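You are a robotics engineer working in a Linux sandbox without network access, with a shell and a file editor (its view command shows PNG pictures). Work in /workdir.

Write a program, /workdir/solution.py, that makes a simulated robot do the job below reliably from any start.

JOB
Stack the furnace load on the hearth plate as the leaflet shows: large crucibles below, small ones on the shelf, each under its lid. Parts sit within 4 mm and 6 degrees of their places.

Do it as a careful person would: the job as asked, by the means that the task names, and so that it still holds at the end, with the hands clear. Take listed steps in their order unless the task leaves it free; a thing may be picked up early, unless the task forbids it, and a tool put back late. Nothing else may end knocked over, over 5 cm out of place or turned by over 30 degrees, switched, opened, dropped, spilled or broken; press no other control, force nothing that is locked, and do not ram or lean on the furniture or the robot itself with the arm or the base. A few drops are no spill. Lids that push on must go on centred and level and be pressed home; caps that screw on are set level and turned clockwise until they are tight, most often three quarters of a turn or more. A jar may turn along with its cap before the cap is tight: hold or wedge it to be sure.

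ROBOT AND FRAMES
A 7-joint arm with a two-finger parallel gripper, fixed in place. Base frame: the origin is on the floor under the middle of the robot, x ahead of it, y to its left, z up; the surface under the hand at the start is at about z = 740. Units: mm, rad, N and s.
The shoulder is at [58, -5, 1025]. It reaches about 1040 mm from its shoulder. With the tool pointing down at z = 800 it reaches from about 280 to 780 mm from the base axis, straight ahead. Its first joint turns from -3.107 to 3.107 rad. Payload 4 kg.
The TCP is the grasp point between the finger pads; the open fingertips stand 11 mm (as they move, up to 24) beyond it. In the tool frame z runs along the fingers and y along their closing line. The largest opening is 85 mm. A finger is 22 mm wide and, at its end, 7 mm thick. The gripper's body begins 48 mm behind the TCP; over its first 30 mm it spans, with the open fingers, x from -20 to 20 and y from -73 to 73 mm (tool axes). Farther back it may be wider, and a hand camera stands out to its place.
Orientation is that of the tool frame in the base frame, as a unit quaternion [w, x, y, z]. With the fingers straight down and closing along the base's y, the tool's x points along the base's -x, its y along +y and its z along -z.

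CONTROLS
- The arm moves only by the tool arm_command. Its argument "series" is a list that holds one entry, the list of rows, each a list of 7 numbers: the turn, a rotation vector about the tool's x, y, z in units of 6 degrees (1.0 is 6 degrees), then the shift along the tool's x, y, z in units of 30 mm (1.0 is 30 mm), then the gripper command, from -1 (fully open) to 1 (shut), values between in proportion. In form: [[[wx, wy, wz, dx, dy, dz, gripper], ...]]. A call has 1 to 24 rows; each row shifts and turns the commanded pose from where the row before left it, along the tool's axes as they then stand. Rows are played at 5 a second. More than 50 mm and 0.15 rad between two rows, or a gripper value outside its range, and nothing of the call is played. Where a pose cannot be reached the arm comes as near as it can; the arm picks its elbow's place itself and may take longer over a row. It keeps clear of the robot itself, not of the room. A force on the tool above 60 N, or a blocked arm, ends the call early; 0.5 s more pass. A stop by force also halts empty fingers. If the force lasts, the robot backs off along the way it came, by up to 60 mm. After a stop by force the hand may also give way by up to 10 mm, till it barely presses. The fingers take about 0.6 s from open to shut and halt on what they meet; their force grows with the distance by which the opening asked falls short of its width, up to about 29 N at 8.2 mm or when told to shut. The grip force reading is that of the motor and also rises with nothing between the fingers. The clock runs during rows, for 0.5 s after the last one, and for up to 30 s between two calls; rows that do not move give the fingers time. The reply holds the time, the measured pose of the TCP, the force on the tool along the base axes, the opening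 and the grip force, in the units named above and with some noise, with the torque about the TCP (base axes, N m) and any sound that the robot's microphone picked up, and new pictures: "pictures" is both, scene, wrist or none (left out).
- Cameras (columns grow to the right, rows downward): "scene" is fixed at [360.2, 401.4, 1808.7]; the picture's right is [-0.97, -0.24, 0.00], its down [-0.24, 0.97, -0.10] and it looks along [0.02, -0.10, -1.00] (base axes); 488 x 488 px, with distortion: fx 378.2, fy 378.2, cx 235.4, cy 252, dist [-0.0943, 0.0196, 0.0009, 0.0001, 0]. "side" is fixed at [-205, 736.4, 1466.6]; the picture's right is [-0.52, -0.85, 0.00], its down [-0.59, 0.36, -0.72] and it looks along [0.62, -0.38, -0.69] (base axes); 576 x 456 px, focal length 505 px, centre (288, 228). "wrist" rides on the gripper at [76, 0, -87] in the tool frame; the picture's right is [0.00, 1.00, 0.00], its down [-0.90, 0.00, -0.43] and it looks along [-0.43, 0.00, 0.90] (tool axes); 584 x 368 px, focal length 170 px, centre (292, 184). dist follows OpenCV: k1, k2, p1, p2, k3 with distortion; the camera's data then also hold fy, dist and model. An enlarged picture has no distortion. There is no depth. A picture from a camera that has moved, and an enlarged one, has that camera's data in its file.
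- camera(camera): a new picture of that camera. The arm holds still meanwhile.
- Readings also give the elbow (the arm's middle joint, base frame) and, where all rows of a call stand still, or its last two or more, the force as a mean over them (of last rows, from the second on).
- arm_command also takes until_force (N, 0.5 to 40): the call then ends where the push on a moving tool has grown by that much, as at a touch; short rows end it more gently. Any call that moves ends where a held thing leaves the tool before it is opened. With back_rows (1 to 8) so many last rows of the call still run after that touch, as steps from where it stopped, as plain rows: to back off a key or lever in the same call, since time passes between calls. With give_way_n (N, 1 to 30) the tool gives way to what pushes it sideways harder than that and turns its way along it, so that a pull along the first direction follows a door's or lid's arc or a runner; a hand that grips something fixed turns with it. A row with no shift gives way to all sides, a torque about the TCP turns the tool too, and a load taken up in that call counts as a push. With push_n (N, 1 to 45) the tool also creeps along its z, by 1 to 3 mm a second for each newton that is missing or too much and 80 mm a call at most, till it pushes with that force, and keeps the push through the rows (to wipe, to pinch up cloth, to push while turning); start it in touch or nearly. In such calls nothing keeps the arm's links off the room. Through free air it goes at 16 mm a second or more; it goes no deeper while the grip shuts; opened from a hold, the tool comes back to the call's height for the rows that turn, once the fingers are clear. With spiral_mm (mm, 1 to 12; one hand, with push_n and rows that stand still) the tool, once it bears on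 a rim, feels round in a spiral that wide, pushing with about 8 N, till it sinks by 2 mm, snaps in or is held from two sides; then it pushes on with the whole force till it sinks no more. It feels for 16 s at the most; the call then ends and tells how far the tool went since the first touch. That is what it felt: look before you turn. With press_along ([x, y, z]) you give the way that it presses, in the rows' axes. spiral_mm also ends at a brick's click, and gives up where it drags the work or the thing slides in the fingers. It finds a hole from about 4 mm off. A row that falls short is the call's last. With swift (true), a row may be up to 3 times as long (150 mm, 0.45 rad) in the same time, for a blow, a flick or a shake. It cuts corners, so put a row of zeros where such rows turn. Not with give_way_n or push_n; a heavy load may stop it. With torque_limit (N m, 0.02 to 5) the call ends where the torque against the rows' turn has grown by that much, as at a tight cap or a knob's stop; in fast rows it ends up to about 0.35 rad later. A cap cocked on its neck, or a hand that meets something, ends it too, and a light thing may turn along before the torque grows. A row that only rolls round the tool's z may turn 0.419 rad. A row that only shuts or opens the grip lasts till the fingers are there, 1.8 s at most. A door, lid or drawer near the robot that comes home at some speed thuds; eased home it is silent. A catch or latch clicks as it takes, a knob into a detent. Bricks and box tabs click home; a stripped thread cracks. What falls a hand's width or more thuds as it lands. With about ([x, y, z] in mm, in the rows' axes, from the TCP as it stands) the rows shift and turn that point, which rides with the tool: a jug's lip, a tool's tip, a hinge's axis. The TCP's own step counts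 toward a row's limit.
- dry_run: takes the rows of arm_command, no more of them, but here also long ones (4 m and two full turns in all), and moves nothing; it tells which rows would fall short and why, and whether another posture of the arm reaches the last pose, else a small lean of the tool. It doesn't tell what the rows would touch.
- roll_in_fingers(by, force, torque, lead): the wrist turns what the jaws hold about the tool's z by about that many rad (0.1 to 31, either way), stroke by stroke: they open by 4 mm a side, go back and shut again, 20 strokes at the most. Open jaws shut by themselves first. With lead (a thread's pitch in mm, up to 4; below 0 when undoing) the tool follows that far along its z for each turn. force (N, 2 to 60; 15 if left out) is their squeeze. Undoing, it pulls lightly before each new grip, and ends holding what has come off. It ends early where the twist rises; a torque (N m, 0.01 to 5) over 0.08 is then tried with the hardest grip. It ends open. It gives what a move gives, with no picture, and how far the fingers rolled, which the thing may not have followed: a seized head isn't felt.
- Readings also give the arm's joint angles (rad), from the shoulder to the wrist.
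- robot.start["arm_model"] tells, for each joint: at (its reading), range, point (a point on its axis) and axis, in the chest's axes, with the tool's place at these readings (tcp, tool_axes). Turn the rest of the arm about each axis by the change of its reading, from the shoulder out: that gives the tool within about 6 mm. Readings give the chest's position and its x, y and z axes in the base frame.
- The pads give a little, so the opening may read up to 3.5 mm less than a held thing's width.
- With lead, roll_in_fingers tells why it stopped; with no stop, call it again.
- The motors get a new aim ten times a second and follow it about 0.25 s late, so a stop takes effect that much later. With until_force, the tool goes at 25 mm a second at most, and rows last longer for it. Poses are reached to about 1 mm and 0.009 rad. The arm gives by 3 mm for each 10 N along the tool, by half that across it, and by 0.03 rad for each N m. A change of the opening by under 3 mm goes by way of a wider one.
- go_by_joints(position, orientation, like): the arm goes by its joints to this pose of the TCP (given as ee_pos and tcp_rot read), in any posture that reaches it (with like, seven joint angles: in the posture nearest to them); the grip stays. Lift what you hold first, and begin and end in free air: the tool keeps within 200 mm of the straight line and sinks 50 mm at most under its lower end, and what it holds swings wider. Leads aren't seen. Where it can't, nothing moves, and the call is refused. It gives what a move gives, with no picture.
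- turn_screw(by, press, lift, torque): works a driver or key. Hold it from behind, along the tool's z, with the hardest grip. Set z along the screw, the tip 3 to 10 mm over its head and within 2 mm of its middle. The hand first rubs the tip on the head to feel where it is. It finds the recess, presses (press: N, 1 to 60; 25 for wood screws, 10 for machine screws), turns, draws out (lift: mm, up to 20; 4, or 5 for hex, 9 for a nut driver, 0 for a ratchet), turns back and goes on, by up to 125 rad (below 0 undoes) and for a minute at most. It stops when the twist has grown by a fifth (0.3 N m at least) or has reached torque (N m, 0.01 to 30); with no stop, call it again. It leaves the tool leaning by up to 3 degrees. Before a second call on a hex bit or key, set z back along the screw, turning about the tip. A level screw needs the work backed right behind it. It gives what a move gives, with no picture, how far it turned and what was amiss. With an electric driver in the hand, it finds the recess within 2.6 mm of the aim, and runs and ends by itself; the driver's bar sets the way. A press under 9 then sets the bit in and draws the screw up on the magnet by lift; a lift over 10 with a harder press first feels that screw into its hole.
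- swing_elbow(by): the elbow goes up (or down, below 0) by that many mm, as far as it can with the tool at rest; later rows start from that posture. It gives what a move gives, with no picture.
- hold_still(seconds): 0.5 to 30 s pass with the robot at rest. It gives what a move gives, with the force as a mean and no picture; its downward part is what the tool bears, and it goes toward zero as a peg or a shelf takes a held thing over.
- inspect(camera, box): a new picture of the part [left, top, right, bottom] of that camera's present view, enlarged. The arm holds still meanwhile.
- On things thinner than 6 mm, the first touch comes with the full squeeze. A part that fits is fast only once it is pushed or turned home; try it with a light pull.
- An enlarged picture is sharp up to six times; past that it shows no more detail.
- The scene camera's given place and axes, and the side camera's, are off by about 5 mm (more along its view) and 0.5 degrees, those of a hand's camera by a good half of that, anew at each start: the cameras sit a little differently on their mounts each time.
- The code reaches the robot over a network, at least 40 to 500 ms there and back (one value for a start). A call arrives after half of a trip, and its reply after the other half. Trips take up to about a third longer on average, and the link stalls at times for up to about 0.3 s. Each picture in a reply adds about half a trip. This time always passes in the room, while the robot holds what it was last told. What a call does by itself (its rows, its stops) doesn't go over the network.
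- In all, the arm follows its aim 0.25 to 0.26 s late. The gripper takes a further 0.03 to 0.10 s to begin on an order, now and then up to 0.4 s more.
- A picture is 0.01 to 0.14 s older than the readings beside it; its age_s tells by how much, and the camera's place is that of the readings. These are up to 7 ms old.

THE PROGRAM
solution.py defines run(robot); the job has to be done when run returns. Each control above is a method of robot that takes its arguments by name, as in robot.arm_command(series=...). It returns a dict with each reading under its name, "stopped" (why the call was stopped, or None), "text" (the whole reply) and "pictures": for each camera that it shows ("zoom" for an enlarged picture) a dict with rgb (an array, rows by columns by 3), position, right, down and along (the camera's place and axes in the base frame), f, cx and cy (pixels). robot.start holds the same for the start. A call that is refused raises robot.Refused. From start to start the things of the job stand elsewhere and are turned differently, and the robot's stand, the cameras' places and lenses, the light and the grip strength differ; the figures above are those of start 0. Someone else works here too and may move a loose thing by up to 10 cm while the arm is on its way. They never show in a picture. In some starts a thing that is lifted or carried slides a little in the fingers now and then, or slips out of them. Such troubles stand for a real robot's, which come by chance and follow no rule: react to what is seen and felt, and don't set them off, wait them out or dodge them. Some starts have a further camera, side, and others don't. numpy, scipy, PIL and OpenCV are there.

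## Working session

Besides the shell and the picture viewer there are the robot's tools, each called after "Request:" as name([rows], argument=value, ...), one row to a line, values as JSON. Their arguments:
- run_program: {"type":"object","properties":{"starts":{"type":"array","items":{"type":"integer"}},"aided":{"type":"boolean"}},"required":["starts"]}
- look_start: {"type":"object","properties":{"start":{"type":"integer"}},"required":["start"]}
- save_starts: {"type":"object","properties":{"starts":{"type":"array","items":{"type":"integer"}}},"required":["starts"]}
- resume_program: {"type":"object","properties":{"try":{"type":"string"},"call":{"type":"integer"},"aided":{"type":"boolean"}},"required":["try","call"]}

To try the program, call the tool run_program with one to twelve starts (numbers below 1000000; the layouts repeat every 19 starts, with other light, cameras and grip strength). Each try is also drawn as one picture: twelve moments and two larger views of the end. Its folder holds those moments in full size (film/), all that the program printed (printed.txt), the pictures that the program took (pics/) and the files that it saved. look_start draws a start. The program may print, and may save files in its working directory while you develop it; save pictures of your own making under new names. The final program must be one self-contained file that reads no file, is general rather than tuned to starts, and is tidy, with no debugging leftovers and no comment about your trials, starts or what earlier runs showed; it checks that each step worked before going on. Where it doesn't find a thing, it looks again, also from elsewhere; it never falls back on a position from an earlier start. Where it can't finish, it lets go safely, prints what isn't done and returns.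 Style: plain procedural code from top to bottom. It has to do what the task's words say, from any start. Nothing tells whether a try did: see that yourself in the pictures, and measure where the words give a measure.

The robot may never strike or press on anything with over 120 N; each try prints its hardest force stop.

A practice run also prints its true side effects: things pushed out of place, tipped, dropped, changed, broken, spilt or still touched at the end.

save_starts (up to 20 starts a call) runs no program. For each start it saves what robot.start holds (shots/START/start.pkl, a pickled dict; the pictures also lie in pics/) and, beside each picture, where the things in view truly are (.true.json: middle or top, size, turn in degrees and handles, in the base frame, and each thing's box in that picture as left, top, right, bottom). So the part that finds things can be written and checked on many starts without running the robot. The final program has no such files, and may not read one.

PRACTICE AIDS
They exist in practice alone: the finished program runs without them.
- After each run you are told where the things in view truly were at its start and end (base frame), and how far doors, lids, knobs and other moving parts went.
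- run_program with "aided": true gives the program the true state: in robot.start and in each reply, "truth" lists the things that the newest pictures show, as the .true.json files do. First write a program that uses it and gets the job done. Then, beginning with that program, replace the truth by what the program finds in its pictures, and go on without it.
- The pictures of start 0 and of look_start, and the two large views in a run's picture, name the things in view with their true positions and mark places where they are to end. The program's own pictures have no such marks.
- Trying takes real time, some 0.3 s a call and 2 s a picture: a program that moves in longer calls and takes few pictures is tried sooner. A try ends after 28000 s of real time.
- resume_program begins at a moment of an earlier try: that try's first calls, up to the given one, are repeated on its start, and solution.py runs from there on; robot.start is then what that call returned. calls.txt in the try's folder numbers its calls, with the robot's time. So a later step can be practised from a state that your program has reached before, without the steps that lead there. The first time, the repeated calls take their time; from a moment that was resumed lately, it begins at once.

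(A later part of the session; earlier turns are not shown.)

```bash
cd /workdir/dev; cat p1_base.py p2_parts.py p3_geo.py p4_move.py p5_bench.py
```

```text
"""Stacks the furnace load on the hearth plate in the order of the leaflet.

The wrist camera scans the bench and is calibrated on the hearth plate. Each part is then found by
fitting its outline to close pictures, gripped, lined up over its seat, lowered by feel and checked.
A part that has been moved or has slipped out is looked for again, and stood up if it has fallen over.

All that is known at a given moment is kept in the namespace job. Lengths are in mm and angles in rad,
in the base frame unless a name says otherwise.
"""
from itertools import islice, product
from types import SimpleNamespace

import cv2
import numpy as np
from scipy.optimize import least_squares
from scipy.spatial.transform import Rotation

UP = np.array([0.0, 0.0, 1.0])

# The robot.
SHOULDER = np.array([58.0, -5.0, 1025.0])
UPPER_ARM, FOREARM, WRIST_TO_TCP = 420.8, 314.4, 309.5
FULL_OPENING = 85.0
CAMERA_PLACE = np.array([76.2, 0.0, -86.75])
CAMERA_AXES = np.array([[0.0, -0.9027, -0.4303], [1.0, 0.0, 0.0], [0.0, -0.4303, 0.9027]])
# The gripper's plug, its camera and the camera's bracket as boxes, and the wrist as rings, in the tool frame.
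HAND_BOXES = [((-58, -19, -118), (-30, 19, -81)), ((30, -16, -116), (99, 16, -74)), ((0, -48, -165), (76, 48, -136))]
HAND_RINGS = [(radius, z) for radius, levels in ((39, range(-84, -140, -10)), (50, range(-140, -280, -20)),
                                                 (68, range(-280, -370, -20))) for z in levels]

# How parts are gripped: by how much the fingers stand wider than a part, and the hand's turns and leans.
APPROACH_GAP, RELEASE_GAP = 14.0, 9.0
HEADINGS = np.radians(np.arange(0, 360, 15.0))
LEANS = (0.0, 0.12, 0.24, -0.15, 0.36, -0.3, 0.48, 0.6, 0.72, 0.85)

# A part that is tilted further than this has fallen over.
FALLEN = 0.3

# The bench's height until it is measured, and the size of a cell in the map of the bench.
NOMINAL_BENCH_HEIGHT, CELL = 740.0, 3.0

# Round parts are made of pieces, each a convex outline of (radius, height) corners from the foot up.
# bore: the edge of a crucible's mouth. width: what the fingers span. grip: the height of the
# fingertips. pinch: the height at which the part's axis meets the fingers' middle line.
# rests: the tilts, in degrees, at which the part may come to rest after a fall.
KNOB = [(6.2, 9.5), (6.8, 18.9), (5.8, 20.0)]
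SHAPES = {
    "large crucible": SimpleNamespace(
        pieces=[[(16.2, 0.0), (17.6, 1.9), (19.0, 39.6), (18.6, 40.0)]], bore=(16.1, 39.6), tan=False,
        radius=19.0, height=40.0, width=37.6, grip=17.0, pinch=34.0, count=4, rests=(0, 88, 179)),
    "large lid": SimpleNamespace(
        pieces=[[(20.05, 6.0), (20.05, 8.15), (19.2, 9.0), (7.0, 9.5)], KNOB], bore=None, tan=False,
        radius=20.0, height=20.0, width=13.4, grip=11.3, pinch=24.0, count=4, rests=(0, 141)),
    "prop": SimpleNamespace(
        pieces=[[(9.8, 0.0), (11.05, 1.3), (11.05, 73.4), (10.4, 74.0)], [(5.0, 74.0), (5.0, 81.5), (2.8, 84.0)]],
        bore=None, tan=True, radius=11.0, height=84.0, width=22.0, grip=40.0, pinch=58.0, count=3, rests=(0, 90)),
    "small crucible": SimpleNamespace(
        pieces=[[(11.2, 0.0), (12.4, 1.3), (13.85, 35.2), (13.1, 36.0)]], bore=(11.0, 35.3), tan=False,
        radius=13.85, height=36.0, width=27.0, grip=15.0, pinch=31.0, count=4, rests=(0, 87.6, 179)),
    "small lid": SimpleNamespace(
        pieces=[[(14.8, 6.0), (14.8, 8.2), (14.0, 9.0), (7.0, 9.5)], KNOB], bore=None, tan=False,
        radius=14.8, height=20.0, width=13.4, grip=11.3, pinch=24.0, count=4, rests=(0, 127)),
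    "hearth plate": SimpleNamespace(
        half=(100.0, 64.0), top=20.0, well=19.1, hole=12.1, bore=None, tan=False,
        radius=119.0, height=20.0, count=1),
    "shelf": SimpleNamespace(
        half=(95.0, 57.0), top=12.0, well=13.9, hole=6.3, bore=None, tan=True,
        radius=111.0, height=28.0, width=12.0, grip=14.0, pinch=22.0, count=1),
}
PLATES = ("hearth plate", "shelf")
WELLS = [(-32.0, 32.0), (32.0, 32.0), (-32.0, -32.0), (32.0, -32.0)]
POSTS = [(-80.0, 42.0), (80.0, 0.0), (-80.0, -42.0)]
HANDLE_HALF = (22.0, 6.0)
LEAFLET_SLOPE, LEAFLET_HEIGHT = np.radians(58.0), 260.0

# The leaflet's steps: the part, what it goes on, the places there, the height of the seated part's
# foot above that of its support, and how deep it sinks in.
STEPS = [
    ("large crucible", "hearth plate", WELLS, 12.0, 8.0),
    ("large lid", "large crucible", [(0.0, 0.0)], 34.0, 6.0),
    ("prop", "hearth plate", POSTS, 12.0, 8.0),
    ("shelf", "hearth plate", [(0.0, 0.0)], 86.0, 10.0),
    ("small crucible", "shelf", WELLS, 5.0, 7.0),
    ("small lid", "small crucible", [(0.0, 0.0)], 30.0, 6.0),
]


class Trouble(Exception):
    """Something that keeps the job from going on."""



# ---------------------------------------------------------------- geometry

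def turn(rotvec):
    return Rotation.from_rotvec(rotvec).as_matrix()


def turn_between(a, b):
    """The rotation vector, in the axes of a, that leads from orientation a to b."""
    return Rotation.from_matrix(a.T @ b).as_rotvec()


def wrap(angle):
    return (angle + np.pi) % (2 * np.pi) - np.pi


def ramp(values, low, high):
    return np.clip((values - low) / (high - low), 0, 1)


def level(heading):
    return np.array([np.cos(heading), np.sin(heading), 0.0])


def heading_of(vector):
    return np.arctan2(vector[1], vector[0])


def flat(vector):
    return np.hypot(vector[..., 0], vector[..., 1])


def at_height(point, z):
    return np.array([point[0], point[1], z])


def hand_axes(heading, lean):
    """Fingers down, the camera's side towards heading, the fingertips leaned that way too."""
    down = np.column_stack([level(heading), level(heading - np.pi / 2), -UP])
    return down @ turn([0.0, lean, 0.0])


def hand_heading(axes):
    return heading_of(axes[:, 1]) + np.pi / 2


def fingertip(opening):
    """How far the fingertips stand beyond the TCP; they swing on links as they close."""
    return np.sqrt(56.7 ** 2 - (opening / 2 - 5.5) ** 2) - 32.0


def hand_boxes(opening):
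    """The fingers and the palm as boxes (low corner, high corner) in the tool frame."""
    tip, y = fingertip(opening), opening / 2
    finger = [((-11, y, tip - 20), (11, y + 8, tip)),
              ((-12, y, tip - 38), (12, y + 14, tip - 20)),
              ((-19, y, tip - 62), (19, y + 32, tip - 38))]
    other = [((a[0], -b[1], a[2]), (b[0], -a[1], b[2])) for a, b in finger]
    return np.array(finger + other + [((-20, -55 - y * 0.45, -90), (20, 55 + y * 0.45, -40))], float)


# ---------------------------------------------------------------- pictures

def project(view, points):
    x, y, z = np.moveaxis((points - view.place) @ view.axes, -1, 0)
    z = np.maximum(z, 1.0)
    x, y = x / z, y / z
    if view.dist is not None:
        k1, k2, p1, p2, k3 = view.dist
        r2 = x * x + y * y
        gain = 1 + r2 * (k1 + r2 * (k2 + r2 * k3))
        x, y = (x * gain + 2 * p1 * x * y + p2 * (r2 + 2 * x * x),
                y * gain + 2 * p2 * x * y + p1 * (r2 + 2 * y * y))
    return np.stack([view.f * x + view.cx, view.f * y + view.cy], -1)


def sample(image, pixels):
    spots = (pixels - 0.5).astype(np.float32)
    return cv2.remap(image, spots[..., 0], spots[..., 1], cv2.INTER_LINEAR, borderMode=cv2.BORDER_REPLICATE)


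def remount(view, mount):
    """Corrects a wrist view for the camera's shift (mm) and turn (mrad) on its mount."""
    view.place = view.given_place + view.given_axes @ mount[:3]
    view.axes = view.given_axes @ turn(mount[3:] / 1000)


def make_view(job, picture, on_wrist):
    """A picture with its camera's data, its blue-to-red ratio, its brightness and where it is overexposed."""
    place = np.array(picture["position"], float)
    axes = Rotation.from_matrix(np.column_stack([picture[k] for k in ("right", "down", "along")])).as_matrix()
    rgb = cv2.GaussianBlur(np.asarray(picture["rgb"], np.float32), (0, 0), 0.7)
    view = SimpleNamespace(rgb=rgb, blue=np.log((rgb[..., 2] + 12) / (rgb[..., 0] + 12)), light=rgb.mean(2),
                           glare=ramp(rgb[..., 0], 230, 248), on_wrist=on_wrist,
                           given_place=place, given_axes=axes, place=place, axes=axes,
                           f=picture["f"], cx=picture["cx"], cy=picture["cy"], dist=picture.get("dist"))
    if on_wrist:
        view.tool_axes = axes @ CAMERA_AXES.T
        view.tcp = place - view.tool_axes @ CAMERA_PLACE
        view.opening = job.opening
        remount(view, job.mount)
    return view


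def in_sight(view, points, border=2):
    """Which points lie inside the picture and not behind the fingers or the palm."""
    pixels = project(view, points)
    height, width = view.light.shape
    seen = ((pixels > border) & (pixels < (width - border, height - border))).all(-1)
    if view.on_wrist:
        eye = (view.place - view.tcp) @ view.tool_axes
        rays = (points[seen] - view.place) @ view.tool_axes + 1e-9
        free = np.ones(len(rays), bool)
        for low, high in hand_boxes(view.opening):
            a, b = (low - 0.6 - eye) / rays, (high + 0.6 - eye) / rays
            enter, leave = np.minimum(a, b).max(1), np.maximum(a, b).min(1)
            free &= (enter > leave) | (enter > 1) | (leave < 0)
        seen[seen] = free
    return seen


def close_up(job, points, margin=6.0):
    """An enlarged wrist picture that just takes in these points."""
    wide = job.wrist_view
    eye = SimpleNamespace(given_place=job.tcp + job.axes @ CAMERA_PLACE, given_axes=job.axes @ CAMERA_AXES,
                          f=wide.f, cx=wide.cx, cy=wide.cy, dist=None)
    remount(eye, job.mount)
    pixels = project(eye, np.concatenate([points + d for d in margin * np.vstack([np.eye(3), -np.eye(3)])]))
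    size = np.array(wide.light.shape[::-1], float)
    low, high = np.clip(pixels.min(0), 0, size), np.clip(pixels.max(0), 0, size)
    half = size / 2 * np.clip(((high - low) / size).max(), 1 / 6, 1)
    middle = np.clip((low + high) / 2, half, size - half)
    reply = job.robot.inspect(camera="wrist", box=[float(v) for v in (*(middle - half), *(middle + half))])
    job.calls, job.pics = getattr(job, "calls", 0) + 1, getattr(job, "pics", 0) + 1  # DEV
    keep(job)  # DEV
    return make_view(job, reply["pictures"]["zoom"], True)


# ---------------------------------------------------------------- moving

def take_readings(job, reply):
    w, x, y, z = reply["tcp_rot"]
    job.tcp = np.array(reply["ee_pos"], float)
    job.axes = Rotation.from_quat([x, y, z, w]).as_matrix()
    job.opening = float(reply["width"])
    job.reply = reply
    job.calls = getattr(job, "calls", -1) + 1  # DEV
    _t = reply.get("text", "")  # DEV
    if (reply.get("stopped") and "as much as was asked" not in _t) or "out of reach" in _t or "sound" in _t or "heard" in _t:  # DEV
        log("REPLY", [x for x in _t.split("\n") if x.split(":")[0] not in ("t", "ee_pos", "tcp_rot", "contact_force", "ft_torque", "grasp_force", "elbow", "chest position", "chest axes")])  # DEV
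    if job.load:
        job.load.foot, job.load.axes = job.tcp + job.axes @ job.load_foot, job.axes @ job.load_axes


def side_angle(point, axes):
    """How far the camera's side of the hand is turned from pointing away from the shoulder."""
    return wrap(hand_heading(axes) - heading_of(point - SHOULDER))


def pose_between(start, goal, share, start_side=None):
    """A pose on the straight way. The hand turns about the vertical, never through its last joint's stop."""
    (p0, a0), (p1, a1) = start, goal
    side0 = side_angle(p0, a0) if start_side is None else start_side
    sweep = side_angle(p1, a1) - side0 + wrap(heading_of(p1 - SHOULDER) - heading_of(p0 - SHOULDER))
    rest = turn_between(turn(sweep * UP) @ a0, a1)
    return p0 + share * (p1 - p0), turn(share * sweep * UP) @ a0 @ turn(share * rest)


def raise_elbow(job):
    """Swings the elbow back up once it has strayed to the side, where the forearm could meet the wall."""
    arm = job.tcp - WRIST_TO_TCP * job.axes[:, 2] - SHOULDER
    astray = (np.array(job.reply["elbow"]) - SHOULDER) @ level(heading_of(arm) + np.pi / 2)
    if abs(astray) > 90:
        before = job.reply["elbow"], job.tcp  # DEV
        take_readings(job, job.robot.swing_elbow(by=float(abs(astray))))
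        log("elbow", astray, "->", (np.array(job.reply["elbow"]) - SHOULDER) @ level(heading_of(arm) + np.pi / 2), "up", job.reply["elbow"][2] - before[0][2], "tcp", job.tcp - before[1], level=2)  # DEV


def move(job, point, axes=None, step=40.0, settle=False, **options):
    """Moves the TCP straight to a pose, easing in and out. Tells whether it went without a stop."""
    start, goal = (job.tcp, job.axes), (point, job.axes if axes is None else axes)
    roll = job.reply["joint angles"][6]
    side = roll + wrap(side_angle(*start) - roll)
    swing = 4 * np.linalg.norm(turn_between(job.axes, pose_between(start, goal, 0.25, side)[1]))
    rows = max(np.linalg.norm(point - job.tcp) / step, swing / 0.13)
    speeds = np.ones(int(np.ceil(rows)) or 1)
    if rows > 2:
        speeds = np.r_[0.4, 0.75, speeds[2:], 0.7, 0.3]
    poses = [start] + [pose_between(start, goal, s, side) for s in np.cumsum(speeds) / speeds.sum()]
    series = [[*(turn_between(a0, a1) / np.radians(6)), *((p1 - p0) @ a0 / 30), job.grip]
              for (p0, a0), (p1, a1) in zip(poses, poses[1:])]
    series += [[0.0] * 6 + [job.grip]] * settle
    for first in range(0, len(series), 24):
        chunk = [[float(v) for v in row] for row in series[first:first + 24]]
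        take_readings(job, job.robot.arm_command(series=[chunk], **options))
        if "blocked" in (job.reply["stopped"] or ""):
            job.blocks += 1
            if job.blocks > 2:
                raise Trouble("the arm is blocked")
            raise_elbow(job)
            return False
        if job.reply["stopped"]:
            return False
    return True


def set_fingers(job, opening):
    """Opens or closes the fingers to about this width; 0 is the full squeeze."""
    job.grip = float(np.clip(1 - 2 * opening / FULL_OPENING, -1, 1))
    take_readings(job, job.robot.arm_command(series=[[[0.0] * 6 + [job.grip]] * 2]))


# ---------------------------------------------------------------- the bench

def grid(origin, right, xs, ys):
    """A level grid of points: columns run along right, rows at right angles to it."""
    x, y = np.meshgrid(xs, ys)
    return origin + x[..., None] * right + y[..., None] * np.cross(UP, right)


def bare_bench(views, points):
    """Which of these points show the bench's blue top in at least one view."""
    bare = np.zeros(points.shape[:2], bool)
    for view in views:
        seen = in_sight(view, points)
        blue = view.blue - view.glare
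        bare |= seen & (sample(blue, project(view, points)) > np.percentile(blue, 96) - 0.15)
    return cv2.morphologyEx(bare.astype(np.uint8), cv2.MORPH_OPEN, np.ones((3, 3), np.uint8))


def find_bench(job, views):
    """Finds the bench's front edge, its axes, and the walls at its right end and its back."""
    steps = np.arange(-1300.0, 1300.0, 4.0)
    points = grid(job.table * UP, level(0.0), steps, steps)
    bare = bare_bench(views, points)
    count, labels, stats, _ = cv2.connectedComponentsWithStats(cv2.dilate(bare, np.ones((15, 15), np.uint8)))
    if count < 2:
        raise Trouble("the bench was not found")
    bare &= (labels == 1 + stats[1:, cv2.CC_STAT_AREA].argmax()).astype(np.uint8)
    rim = points[(bare > 0) & (cv2.erode(bare, np.ones((3, 3), np.uint8)) == 0)]

    def straightness(heading):
        depth = rim @ level(heading)
        near = np.percentile(depth, 0.5)
        return np.exp(-((depth - near) / 8) ** 2).sum() * (near > 100)

    job.ahead = level(max(np.radians(np.arange(-180, 180, 0.25)), key=straightness))
    job.right = np.cross(job.ahead, UP)
    job.front, job.back = np.percentile(rim @ job.ahead, [0.5, 99.7])
    job.wall = np.percentile(rim @ job.right, 99.7)


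def find_leaflets(job, views):
    """The leaflets on their stands, each as (left, right, foot) along the bench's axes."""
    across, depth = np.arange(job.wall - 1400, job.wall, 3.0), np.arange(job.front + 280, job.back - 20, 3.0)
    covered = 1 - bare_bench(views, grid(job.table * UP, job.right, across, depth))
    covered = cv2.morphologyEx(covered, cv2.MORPH_OPEN, np.ones((41, 85), np.uint8), borderValue=0)
    count, labels = cv2.connectedComponents(covered)
    job.leaflets = []
    for label in range(1, count):
        columns = np.flatnonzero((labels == label).any(0))
        foot = np.median((labels[:, columns] == label).argmax(0)[-100:])
        job.leaflets.append((across[columns[0]], across[columns[-1]], depth[int(foot)]))


def fixture_distance(job, points):
    """How far points are from the walls, the door frame in front of the bench and the leaflets."""
    u, v, z = points @ job.right, points @ job.ahead, points[..., 2] - job.table
    distance = np.minimum(job.wall - u - 30 * (v < job.front + 10), job.back - v)
    for left, right, foot in job.leaflets:
        off_face = np.maximum(z * np.cos(LEAFLET_SLOPE) - (v - foot) * np.sin(LEAFLET_SLOPE), z - LEAFLET_HEIGHT)
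        beside = np.maximum(left - u, u - right)
        distance = np.minimum(distance, np.hypot(np.maximum(off_face, 0), np.maximum(beside, 0))
                              + np.minimum(np.maximum(off_face, beside), 0))
    return distance


def learn_bench_colour(job, views):
    across, depth = np.arange(job.wall - 900, job.wall, 4.0), job.front + np.arange(0, 400, 4.0)
    points = grid(job.table * UP, job.right, across, depth)
    bare = bare_bench(views, points) > 0
    colours = [(sample(view.blue, project(view, points))[mask], sample(view.light, project(view, points))[mask])
               for view in views for mask in [bare & in_sight(view, points)]]
    job.bench_blue, job.bench_light = (float(np.median(np.concatenate(c))) for c in zip(*colours))
```

```bash
cd /workdir/dev; cat p6_see.py p7_find.py
```

```text
# ---------------------------------------------------------------- outlines

def make_part(kind, foot, heading=0.0):
    """A part's pose is the middle of its underside and its axes; seat tells where it is stacked."""
    return SimpleNamespace(kind=kind, shape=SHAPES[kind], foot=np.array(foot, float), axes=turn(heading * UP),
                           seat=None, identity=object())


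def on_part(part, points):
    return part.foot + np.asarray(points, float) @ part.axes.T


def middle_of(part):
    return on_part(part, [0, 0, part.shape.height / 2])


def tilt_of(part):
    return np.arccos(np.clip(part.axes[2, 2], -1, 1))


def ring(x, y, z, radius, angles):
    out = np.column_stack([np.cos(angles), np.sin(angles), 0 * angles])
    return np.array([x, y, z]) + radius * out, np.cross(UP, out)


def stroke(a, b, count):
    a, b = np.array(a, float), np.array(b, float)
    return a + np.linspace(0.08, 0.92, count)[:, None] * (b - a), np.tile((b - a) / np.linalg.norm(b - a), (count, 1))


def round_outline(shape, eye):
    """The edges at which a round part stands against what lies behind it, seen from eye (part's frame)."""
    angles = np.radians(np.arange(0, 360, 6.0))
    facing = heading_of(eye)
    curves = []
    for piece in shape.pieces:
        corners = np.array([(0, piece[0][1]), *piece, (0, piece[-1][1])])
        along = np.diff(corners, axis=0)
        limits = [r * dz - dr * (z - eye[2]) for (r, z), (dr, dz) in zip(corners, along)]
        lit = [dz * flat(eye) * np.cos(angles) > limit for (dr, dz), limit in zip(along, limits)]
        for i, (r, z) in enumerate(piece):
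            if i or piece is shape.pieces[0]:
                curves.append(ring(0, 0, z, r, facing + angles[lit[i] != lit[i + 1]]))
            rise = along[i + 1][1]
            if rise > 5 and abs(limits[i + 1]) < rise * flat(eye):
                for side in np.array([-1, 1]) * np.arccos(limits[i + 1] / (rise * flat(eye))):
                    out = level(facing + side)
                    curves.append(stroke(r * out + z * UP, piece[i + 1][0] * out + piece[i + 1][1] * UP, int(rise / 3)))
    if shape.bore and eye[2] > shape.height + 0.2 * flat(eye):
        r, z = shape.bore
        curves.append(ring(0, 0, z, r, facing + angles[flat(eye) * np.cos(angles) > 0.6 * r]))
    return curves


def plate_outline(shape):
    """The upper edges of a plate's sides, wells and holes."""
    (a, b), z = shape.half, shape.top - 0.8
    curves = [ring(x, y, z, shape.well, np.radians(np.arange(0, 360, 10.0))) for x, y in WELLS]
    curves += [ring(x, y, z, shape.hole, np.radians(np.arange(0, 360, 12.0))) for x, y in POSTS]
    curves += [stroke((-a, y, z), (a, y, z), 36) for y in (-b, b)]
    return curves + [stroke((x, -b, z), (x, b, z), 24) for x in (-a, a)]


def box_distance(points, half, z0, z1):
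    out = np.stack([abs(points[..., 0]) - half[0], abs(points[..., 1]) - half[1],
                    abs(points[..., 2] - (z0 + z1) / 2) - (z1 - z0) / 2], -1)
    return np.linalg.norm(np.maximum(out, 0), axis=-1) + np.minimum(out.max(-1), 0)


def part_distance(part, points):
    """How far points lie outside a part; below 0 inside."""
    local, shape = (points - part.foot) @ part.axes, part.shape
    if part.kind in PLATES:
        return np.minimum(box_distance(local, shape.half, 0, shape.top),
                          box_distance(local, HANDLE_HALF, 0, shape.height))
    local = np.stack([flat(local), 0 * local[..., 0], local[..., 2]], -1)
    return np.min([box_distance(local, (max(r for r, _ in piece), 1e3), piece[0][1], piece[-1][1])
                   for piece in shape.pieces], 0)


def hulls(part):
    """The corners of the convex pieces that make up a part."""
    shape = part.shape
    if part.kind in PLATES:
        return [on_part(part, [(a * x, b * y, z) for x in (-1, 1) for y in (-1, 1) for z in (0, top)])
                for (a, b), top in ((shape.half, shape.top), (HANDLE_HALF, shape.height))]
    angles = np.radians(np.arange(0, 360, 20.0))
    return [on_part(part, np.concatenate([ring(0, 0, z, r, angles)[0] for r, z in piece])) for piece in shape.pieces]


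def silhouette(view, parts, grow=0):
    """The pixels that these parts cover, widened or narrowed by some pixels."""
    mask = np.zeros(view.light.shape, np.uint8)
    for corners in (corners for part in parts for corners in hulls(part)):
        if ((corners - view.place) @ view.axes[:, 2]).min() > 10:
            cv2.fillConvexPoly(mask, cv2.convexHull(np.round(project(view, corners) - 0.5).astype(np.int32)), 1)
    disc = cv2.getStructuringElement(cv2.MORPH_ELLIPSE, (2 * abs(grow) + 1,) * 2)
    return cv2.dilate(mask, disc) if grow > 0 else cv2.erode(mask, disc)


def outline(view, part, others=()):
    """The part's outline points that this view shows, and their directions, in the part's frame."""
    eye = (view.place - part.foot) @ part.axes
    curves = plate_outline(part.shape) if part.kind in PLATES else round_outline(part.shape, eye)
    local, tangents = (np.concatenate(c) for c in zip(*curves))
    if part.seat and part.kind.endswith("lid"):  # its lower edge merges with the crucible under it
        local[:, 2] = np.maximum(local[:, 2], part.shape.pieces[0][1][1])
    points = on_part(part, local)
    seen = in_sight(view, points, 4)
    rays = view.place - points
    rays /= np.linalg.norm(rays, axis=1)[:, None]
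    trail = points[:, None] + rays[:, None] * np.arange(2.0, 130.0, 2.5)[:, None]
    if not part.shape.bore:
        seen &= part_distance(part, trail).min(1) > -1.0
    for other in others:
        gap = flat(other.foot - part.foot) - other.shape.radius - part.shape.radius
        if other.identity is not part.identity and gap < 100:
            seen &= part_distance(other, trail).min(1) > (0.0 if other.kind in PLATES else 1.5)
    return local[seen], tangents[seen]


# ---------------------------------------------------------------- fitting outlines to pictures

def edge_normals(view, points, tangents):
    """Where points fall in the picture, the direction across their edge, and the pixels per mm there."""
    pixels = project(view, points)
    along = project(view, points + 0.1 * tangents) - pixels
    normals = along[..., ::-1] * (1, -1) / (np.linalg.norm(along, axis=-1, keepdims=True) + 1e-9)
    return pixels, normals, view.f / ((points - view.place) @ view.axes[:, 2])


def match_edges(view, points, tangents, reach):
    """Finds the strongest edge across each point within reach (mm)."""
    pixels, normals, scale = edge_normals(view, points, tangents)
    span = max(2.0, np.ceil(reach * np.median(scale)))
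    steps = np.arange(-span - 1, span + 1.1, 0.5)
    line = pixels[:, None] + steps[:, None] * normals[:, None]
    colours = np.mean([sample(view.rgb, line + k * (normals[:, ::-1] * (1, -1))[:, None]) for k in (-1.5, 0, 1.5)], 0)
    slope = np.linalg.norm(colours[:, 2:] - colours[:, :-2], axis=2)
    best = 1 + (slope * np.exp(-0.5 * (steps[1:-1] / span) ** 2))[:, 1:-1].argmax(1)
    before, peak, after = (slope[np.arange(len(best)), best + k] for k in (-1, 0, 1))
    shift = steps[best + 1] + np.clip(0.25 * (before - after) / np.minimum(before - 2 * peak + after, -1e-6), -0.5, 0.5)
    sharp = peak > 1.5 + 0.025 * colours.mean((1, 2))
    washed_out = ~sharp & (colours[..., 0].mean(1) > 225)
    return SimpleNamespace(pixels=pixels + shift[:, None] * normals, normals=normals, scale=scale, sharp=sharp,
                           telling=len(points) - washed_out.sum())


def edge_gaps(view, points, match):
    return (((project(view, points) - match.pixels) * match.normals).sum(1) / match.scale)[match.sharp]


def soften(gaps, scale):
    """Residuals in which stray edges count for little."""
    return np.sign(gaps) * np.sqrt(np.log1p((gaps / scale) ** 2)) * scale / 0.3


def shifted(part, change, frame):
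    """The part shifted (mm) and turned about its middle (rad) along the axes of frame."""
    middle = middle_of(part)
    rotation = turn(frame @ change[3:])
    return SimpleNamespace(**{**vars(part), "foot": middle + frame @ change[:3] + rotation @ (part.foot - middle),
                              "axes": rotation @ part.axes})


def search_pose(view, part, spans, frame=np.eye(3), others=()):
    """The pose on a coarse grid, up to spans away, at which the outline lies best on edges."""
    local, tangents = outline(view, part, others)
    if len(local) < 15:
        return part
    size = np.ptp(local, axis=0).max() / 2
    pitch = max(0.8, max(spans[:3]) / 9)
    counts = np.ceil(np.array(spans) * [1, 1, 1, size, size, size] / pitch).astype(int)
    axes = np.meshgrid(*[np.linspace(-s, s, 2 * n + 1) for s, n in zip(spans, counts)])
    changes = np.stack(axes, -1).reshape(-1, 6)[:30000]
    middle = middle_of(part)
    points = on_part(part, local[::2])
    _, normals, scale = edge_normals(view, points, tangents[::2] @ part.axes.T)
    turns = Rotation.from_rotvec(changes[:, 3:] @ frame.T).as_matrix()
    pixels = project(view, (points - middle) @ turns.transpose(0, 2, 1) + (middle + changes[:, :3] @ frame.T)[:, None])
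    across = max(1.0, 0.6 * pitch * np.median(scale))
    tones = np.log(cv2.GaussianBlur(view.rgb, (0, 0), across / 2) + 20)
    steps = np.linalg.norm(sample(tones, pixels + across * normals) - sample(tones, pixels - across * normals), axis=2)
    scores = (steps / (steps + 0.25)).mean(1)
    return shifted(part, changes[scores.argmax()], frame)


def fit_pose(view, part, slack, frame=np.eye(3), others=(), reaches=(2.0, 1.2, 0.7)):
    """Fits a part's outline to a picture; slack tells how free each shift and turn is (0: not at all).

    Returns the fitted part and the share of its visible outline that lies on edges.
    """
    slack = np.array(slack, float)
    free = np.flatnonzero(slack)
    change = np.zeros(6)
    for reach in reaches:
        posed = shifted(part, change, frame)
        local, tangents = outline(view, posed, others)
        if len(local) < 20:
            return part, 0.0
        match = match_edges(view, on_part(posed, local), tangents @ posed.axes.T, reach)

        def gaps(units):
            change[free] = units * slack[free]
            return edge_gaps(view, on_part(shifted(part, change, frame), local), match)

        best = least_squares(lambda units: np.r_[soften(gaps(units), reach / 4), units],
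                             change[free] / slack[free], max_nfev=20).x
        close = abs(gaps(best)) < 0.25 + 0.6 / np.median(match.scale)
    return shifted(part, change, frame), close.sum() / max(match.telling, 20)


def calibrate(job, views):
    """Fits the wrist camera's mounting, the bench's height and the hearth plate's pose to many views at once."""
    hearth = job.hearth
    slack = np.array([2.5, 2.5, 2.5, 4, 4, 4, 10, 10, 3, 0.1])
    units = np.r_[job.mount / slack[:6], np.zeros(4)]

    def apply(units):
        values = units * slack
        for view in views:
            remount(view, values[:6])
        return shifted(hearth, np.r_[values[6:9], 0, 0, values[9]], np.eye(3))

    guesses = [search_pose(view, hearth, (9, 9, 0, 0, 0, 0.025), others=job.parts) for view in views]
    guesses = [fit_pose(view, guess, (5, 5, 5, 0, 0, 0.05), others=job.parts)[0] for view, guess in zip(views, guesses)]
    for reach in (1.5, 1.5, 1.0, 0.7):
        found = []
        for view, guess in zip(views, guesses):
            local, tangents = outline(view, guess, job.parts)
            if len(local) > 40:
                found.append((view, local, match_edges(view, on_part(guess, local), tangents @ guess.axes.T, reach)))

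        def gaps(units):
            posed = apply(units)
            return np.concatenate([edge_gaps(view, on_part(posed, local), match) for view, local, match in found])

        softness = 5.0 if guesses[0] is not guesses[-1] else reach / 4
        units = least_squares(lambda u: np.r_[soften(gaps(u), softness), u], units, max_nfev=30).x
        guesses = [apply(units)] * len(views)
    if np.median(abs(gaps(units))) > 0.4:
        return False
    job.mount = units[:6] * slack[:6]
    hearth.foot, hearth.axes = guesses[0].foot, guesses[0].axes
    job.table = hearth.foot[2]
    log("calibrated", job.mount, hearth.foot)  # DEV
    return True


# ---------------------------------------------------------------- finding the parts

def tint(job, view):
    """The picture's blue-to-red ratio against the bench's. Overexposure hides some of the red."""
    blue = view.blue - job.bench_blue
    return blue - view.glare * np.maximum(blue + 0.3, 0.1 * ramp(-blue, 0.4, 0.48))


def materials(job, view):
    """For each pixel, its brightness against the bench's and how much it looks like each material."""
    blue, light = tint(job, view), view.light / job.bench_light
    no_brass = ramp(blue, -1.15, -1.0)
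    pale = ramp(-blue, 0.13, 0.22) * ramp(blue, -0.62, -0.52)
    return {"light": light, "bench": ramp(blue, -0.22, -0.13), "white": pale * ramp(light, 0.7, 1.0),
            "grey": pale * ramp(-light, -1.6, -1.3), "glare": view.glare * no_brass,
            "tan": ramp(-blue, 0.48, 0.58) * no_brass * ramp(light, 0.5, 0.7)}


def top_view(job, view, middle, half, z):
    """The picture's materials spread on a level plane in 1 mm cells."""
    points = grid(at_height(middle, z), job.right, np.arange(-half[0], half[0], 1.0), np.arange(-half[1], half[1], 1.0))
    pixels = project(view, points)
    coarse = cv2.erode(in_sight(view, points[::4, ::4]).astype(np.uint8), np.ones((3, 3), np.uint8))
    seen = cv2.resize(coarse, points.shape[1::-1], interpolation=cv2.INTER_NEAREST)
    return SimpleNamespace(points=points, seen=seen.astype(np.float32),
                           **{name: sample(image, pixels) for name, image in materials(job, view).items()})


def round_scores(job, view, top, kind):
    """For the cells where it is worth trying, how much the picture looks like that part standing there."""
    shape = SHAPES[kind]
    origin = top.points[0, 0]
    to_cells = np.column_stack([job.right, job.ahead, UP])
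    eye = (view.place - origin) @ to_cells
    (r0, z0), (r1, z1) = shape.pieces[0][1], max(shape.pieces[0])
    rows, columns = np.mgrid[0:top.seen.shape[0]:2, 0:top.seen.shape[1]:2]
    feet = np.column_stack([columns.ravel(), rows.ravel()]).astype(float)
    material = np.maximum(top.tan, top.glare * cv2.dilate(top.tan, np.ones((15, 15)))) if shape.tan else top.white
    spokes = np.column_stack([np.cos(np.arange(24) * np.pi / 12), np.sin(np.arange(24) * np.pi / 12)])

    def read(image, feet, z, offsets):
        spread = eye[2] / (eye[2] - np.reshape(z, (-1, 1)))
        return sample(image, 0.5 + eye[:2] + (feet[:, None] + offsets - eye[:2]) * spread)

    hopeful = [read(material * top.seen, batch, z1, (r1 - 1.5) * spokes[::4]).mean(1) > 0.6
               for batch in np.array_split(feet, len(feet) // 30000 + 1)]
    feet = feet[np.concatenate(hopeful)][:30000]
    if not len(feet):
        return feet, np.zeros(0)
    s0, s1 = eye[2] / (eye[2] - z0), eye[2] / (eye[2] - z1)
    away = feet - eye[:2]
    upper = (away @ spokes.T * (s1 - s0) + r1 * s1 - r0 * s0 > 0)[..., None]
    edge = eye[:2] + np.where(upper, (away[:, None] + r1 * spokes) * s1, (away[:, None] + r0 * spokes) * s0)
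    inner, outer = (edge + 0.5 + d * spokes for d in (-1.8, 2.2))
    contrast = sample(top.light, inner) / sample(top.light, outer)
    differs = np.maximum(1 - sample(material, outer), ramp(contrast, 1.3, 1.7))
    seen = sample(top.seen, outer) * (outer > 0).all(-1) * (outer < top.seen.shape[::-1]).all(-1)
    scores = (sample(material, inner) * differs * seen).sum(1) / np.maximum(seen.sum(1), 19)
    scores *= ramp(sample(top.bench, edge + 5 * spokes).mean(1), 0.1, 0.25)
    rim = np.median(read(top.light, feet, z1, (r1 - 1.5) * spokes), axis=1)
    if shape.bore:
        mouth = read(top.light, feet, z1, 0.6 * shape.bore[0] * spokes)
        scores *= ramp(rim / np.percentile(mouth, 70, axis=1), 1.1, 1.25) * ramp(rim, 1.1, 1.4)
    elif shape.tan:
        shaft = read(material, feet, np.linspace(5, z1, 12), np.zeros((12, 2)))
        scores *= ramp(shaft.mean(1), 0.6, 0.9)
    else:
        face = np.concatenate([share * r1 * spokes[::2] for share in (0.1, 0.3, 0.5, 0.7)])
        scores *= ramp(np.percentile(read(top.light, feet, z1, face), 5, axis=1) / rim, 0.45, 0.6) * ramp(rim, 1.1, 1.4)
        scores *= ramp(read(material, feet, z1, face).mean(1), 0.7, 0.9)
    return origin + feet @ to_cells[:, :2].T, scores


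def spot_round_parts(job, view, kinds):
    """The round parts that one view seems to show standing on the bench, as (score, part, view)."""
    top = top_view(job, view, view.middle, (340, 260), job.table)
    spotted = []
    for kind in kinds:
        feet, scores = round_scores(job, view, top, kind)
        while len(scores) and scores.max() > (0.45 if SHAPES[kind].tan else 0.35):
            best = scores.argmax()
            near = flat(feet - feet[best]) < 2.9
            foot = np.average(feet[near], axis=0, weights=scores[near] ** 8)
            if fixture_distance(job, foot + 10 * UP) > 5:
                part, support = fit_pose(view, make_part(kind, foot), (2, 2, 0, 0, 0, 0), reaches=(3.0, 1.5))
                log("spot", kind, foot, scores[best], support, level=2)  # DEV
                if support > 0.8 - 0.27 * scores[best]:
                    spotted.append((scores[best] * support, part, view))
            scores = np.where(flat(feet - foot) < 20, 0, scores)
    return spotted


def end_for_end(plate):
    return shifted(plate, np.array([0, 0, 0, 0, 0, np.pi]), np.eye(3))


def is_reversed(view, plate):
    """Whether the picture shows a plate's holes at the other ends than its pose has them."""
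    counts = []
    for posed in (plate, end_for_end(plate)):
        local, tangents = outline(view, posed)
        counts.append(len(local) and match_edges(view, on_part(posed, local), tangents @ posed.axes.T, 1.0).sharp.sum())
    log("ends", plate.kind, counts)  # DEV
    return counts[1] > counts[0]


def spot_plate(job, views, kind):
    """Finds a plate lying on the bench by its colour and size."""
    shape = SHAPES[kind]
    middle = (job.wall - 560) * job.right + (job.front + 230) * job.ahead
    tops = [top_view(job, view, middle, (560, 260), job.table + shape.top) for view in views]
    fitting = sum(top.seen * (np.maximum(top.tan, top.glare) if shape.tan else top.grey) for top in tops)
    likeness = (fitting / np.maximum(sum(top.seen for top in tops), 1))[::4, ::4].astype(np.float32)
    cells = grid(np.zeros(3), level(0.0), *[np.arange(-132.0, 133.0, 4.0)] * 2)
    best = (0.0, None, None)
    for angle in np.radians(np.arange(0, 180, 2.0)):
        beyond = (abs(cells @ turn(angle * UP))[..., :2] - shape.half).max(-1)
        inside, band = beyond < 0, (beyond > 2) & (beyond < 12)
        scores = cv2.filter2D(likeness, -1, inside / inside.sum() - band / band.sum(), borderType=cv2.BORDER_CONSTANT)
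        if scores.max() > best[0]:
            best = (scores.max(), angle, tops[0].points[::4, ::4].reshape(-1, 3)[scores.argmax()])
    if best[0] < 0.45:
        return None
    plate = make_part(kind, at_height(best[2], job.table), heading_of(job.right) + best[1])
    view = max(views, key=lambda v: len(outline(v, plate)[0]))
    plate = search_pose(view, plate, (8, 8, 0, 0, 0, 0.04))
    slack = (5, 5, 5, 0, 0, 0.05)
    plate, support = fit_pose(view, plate, slack, reaches=(3, 2, 1.2))
    if support > 0.4 and is_reversed(view, plate):
        plate, support = fit_pose(view, end_for_end(plate), slack, reaches=(3, 2, 1.2))
    log("plate", kind, plate.foot, best[0], support, np.degrees(heading_of(plate.axes[:, 0])))  # DEV
    plate.foot[2] = job.table
    return plate if support > 0.6 else None


def parts_of(job, kind):
    return [part for part in job.parts if part.kind == kind]


def loose_parts(job):
    return [part for part in job.parts if part.seat is None and part is not job.hearth]


def lacking(job):
    return [kind for kind, shape in SHAPES.items() if len(parts_of(job, kind)) < shape.count]


def forget(job, part):
    job.parts = [other for other in job.parts if other is not part]


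def has_gone(job, view, part):
    """Whether the view shows bare bench where the part should be."""
    covered = silhouette(view, [part], -3) > 0
    return covered.sum() > 150 and (tint(job, view)[covered] > -0.12).mean() > 0.15


def update_parts(job, views):
    """Drops the loose parts that have left their places and adds those that are lacking and in view."""
    for part in job.parts:
        if part.seat is None and part is not job.hearth and any(has_gone(job, view, part) for view in views):
            log("gone", part.kind, part.foot)  # DEV
            forget(job, part)
    if "shelf" in lacking(job):
        job.parts += filter(None, [spot_plate(job, views, "shelf")])
    kinds = [kind for kind in lacking(job) if kind not in PLATES]
    spotted = [item for view in views for item in spot_round_parts(job, view, kinds)] if kinds else []
    for _, part, view in sorted(spotted, key=lambda item: -item[0]):
        own = silhouette(view, [part]) > 0
        room = min(part_distance(other, part.foot + 7 * UP) for other in job.parts)
        if (part.kind in lacking(job) and room > part.shape.radius - 4 and silhouette(view, job.parts)[own].mean() < 0.5
                and not any(has_gone(job, other, part) for other in views)):
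            log("found", part.kind, part.foot, _)  # DEV
            job.parts.append(part)
    update_clutter(job, views)


def update_clutter(job, views):
    """Maps what else lies on the bench: all that is neither bare bench nor a known part."""
    strange, bare = np.zeros((2, *job.clutter.shape), bool)
    for view in views:
        pixels, seen = project(view, job.cells), in_sight(view, job.cells)
        known = sample(silhouette(view, job.parts, 5), pixels) > 0
        blue = sample(tint(job, view), pixels) > -0.18
        strange |= seen & ~blue & ~known & ~job.was_bare
        bare |= seen & blue
    job.was_bare |= bare
    job.clutter = (job.clutter | strange) & ~bare
    solid = (job.clutter & (fixture_distance(job, job.cells) > 12)).astype(np.uint8)
    job.clutter_gaps = []
    for breadth, height in ((3, 26.0), (33, 120.0)):
        things = cv2.morphologyEx(solid, cv2.MORPH_OPEN, np.ones((breadth, breadth), np.uint8), borderValue=0)
        job.clutter_gaps.append((height, CELL * cv2.distanceTransform(1 - things, cv2.DIST_L2, 5).clip(0, 99)))
```

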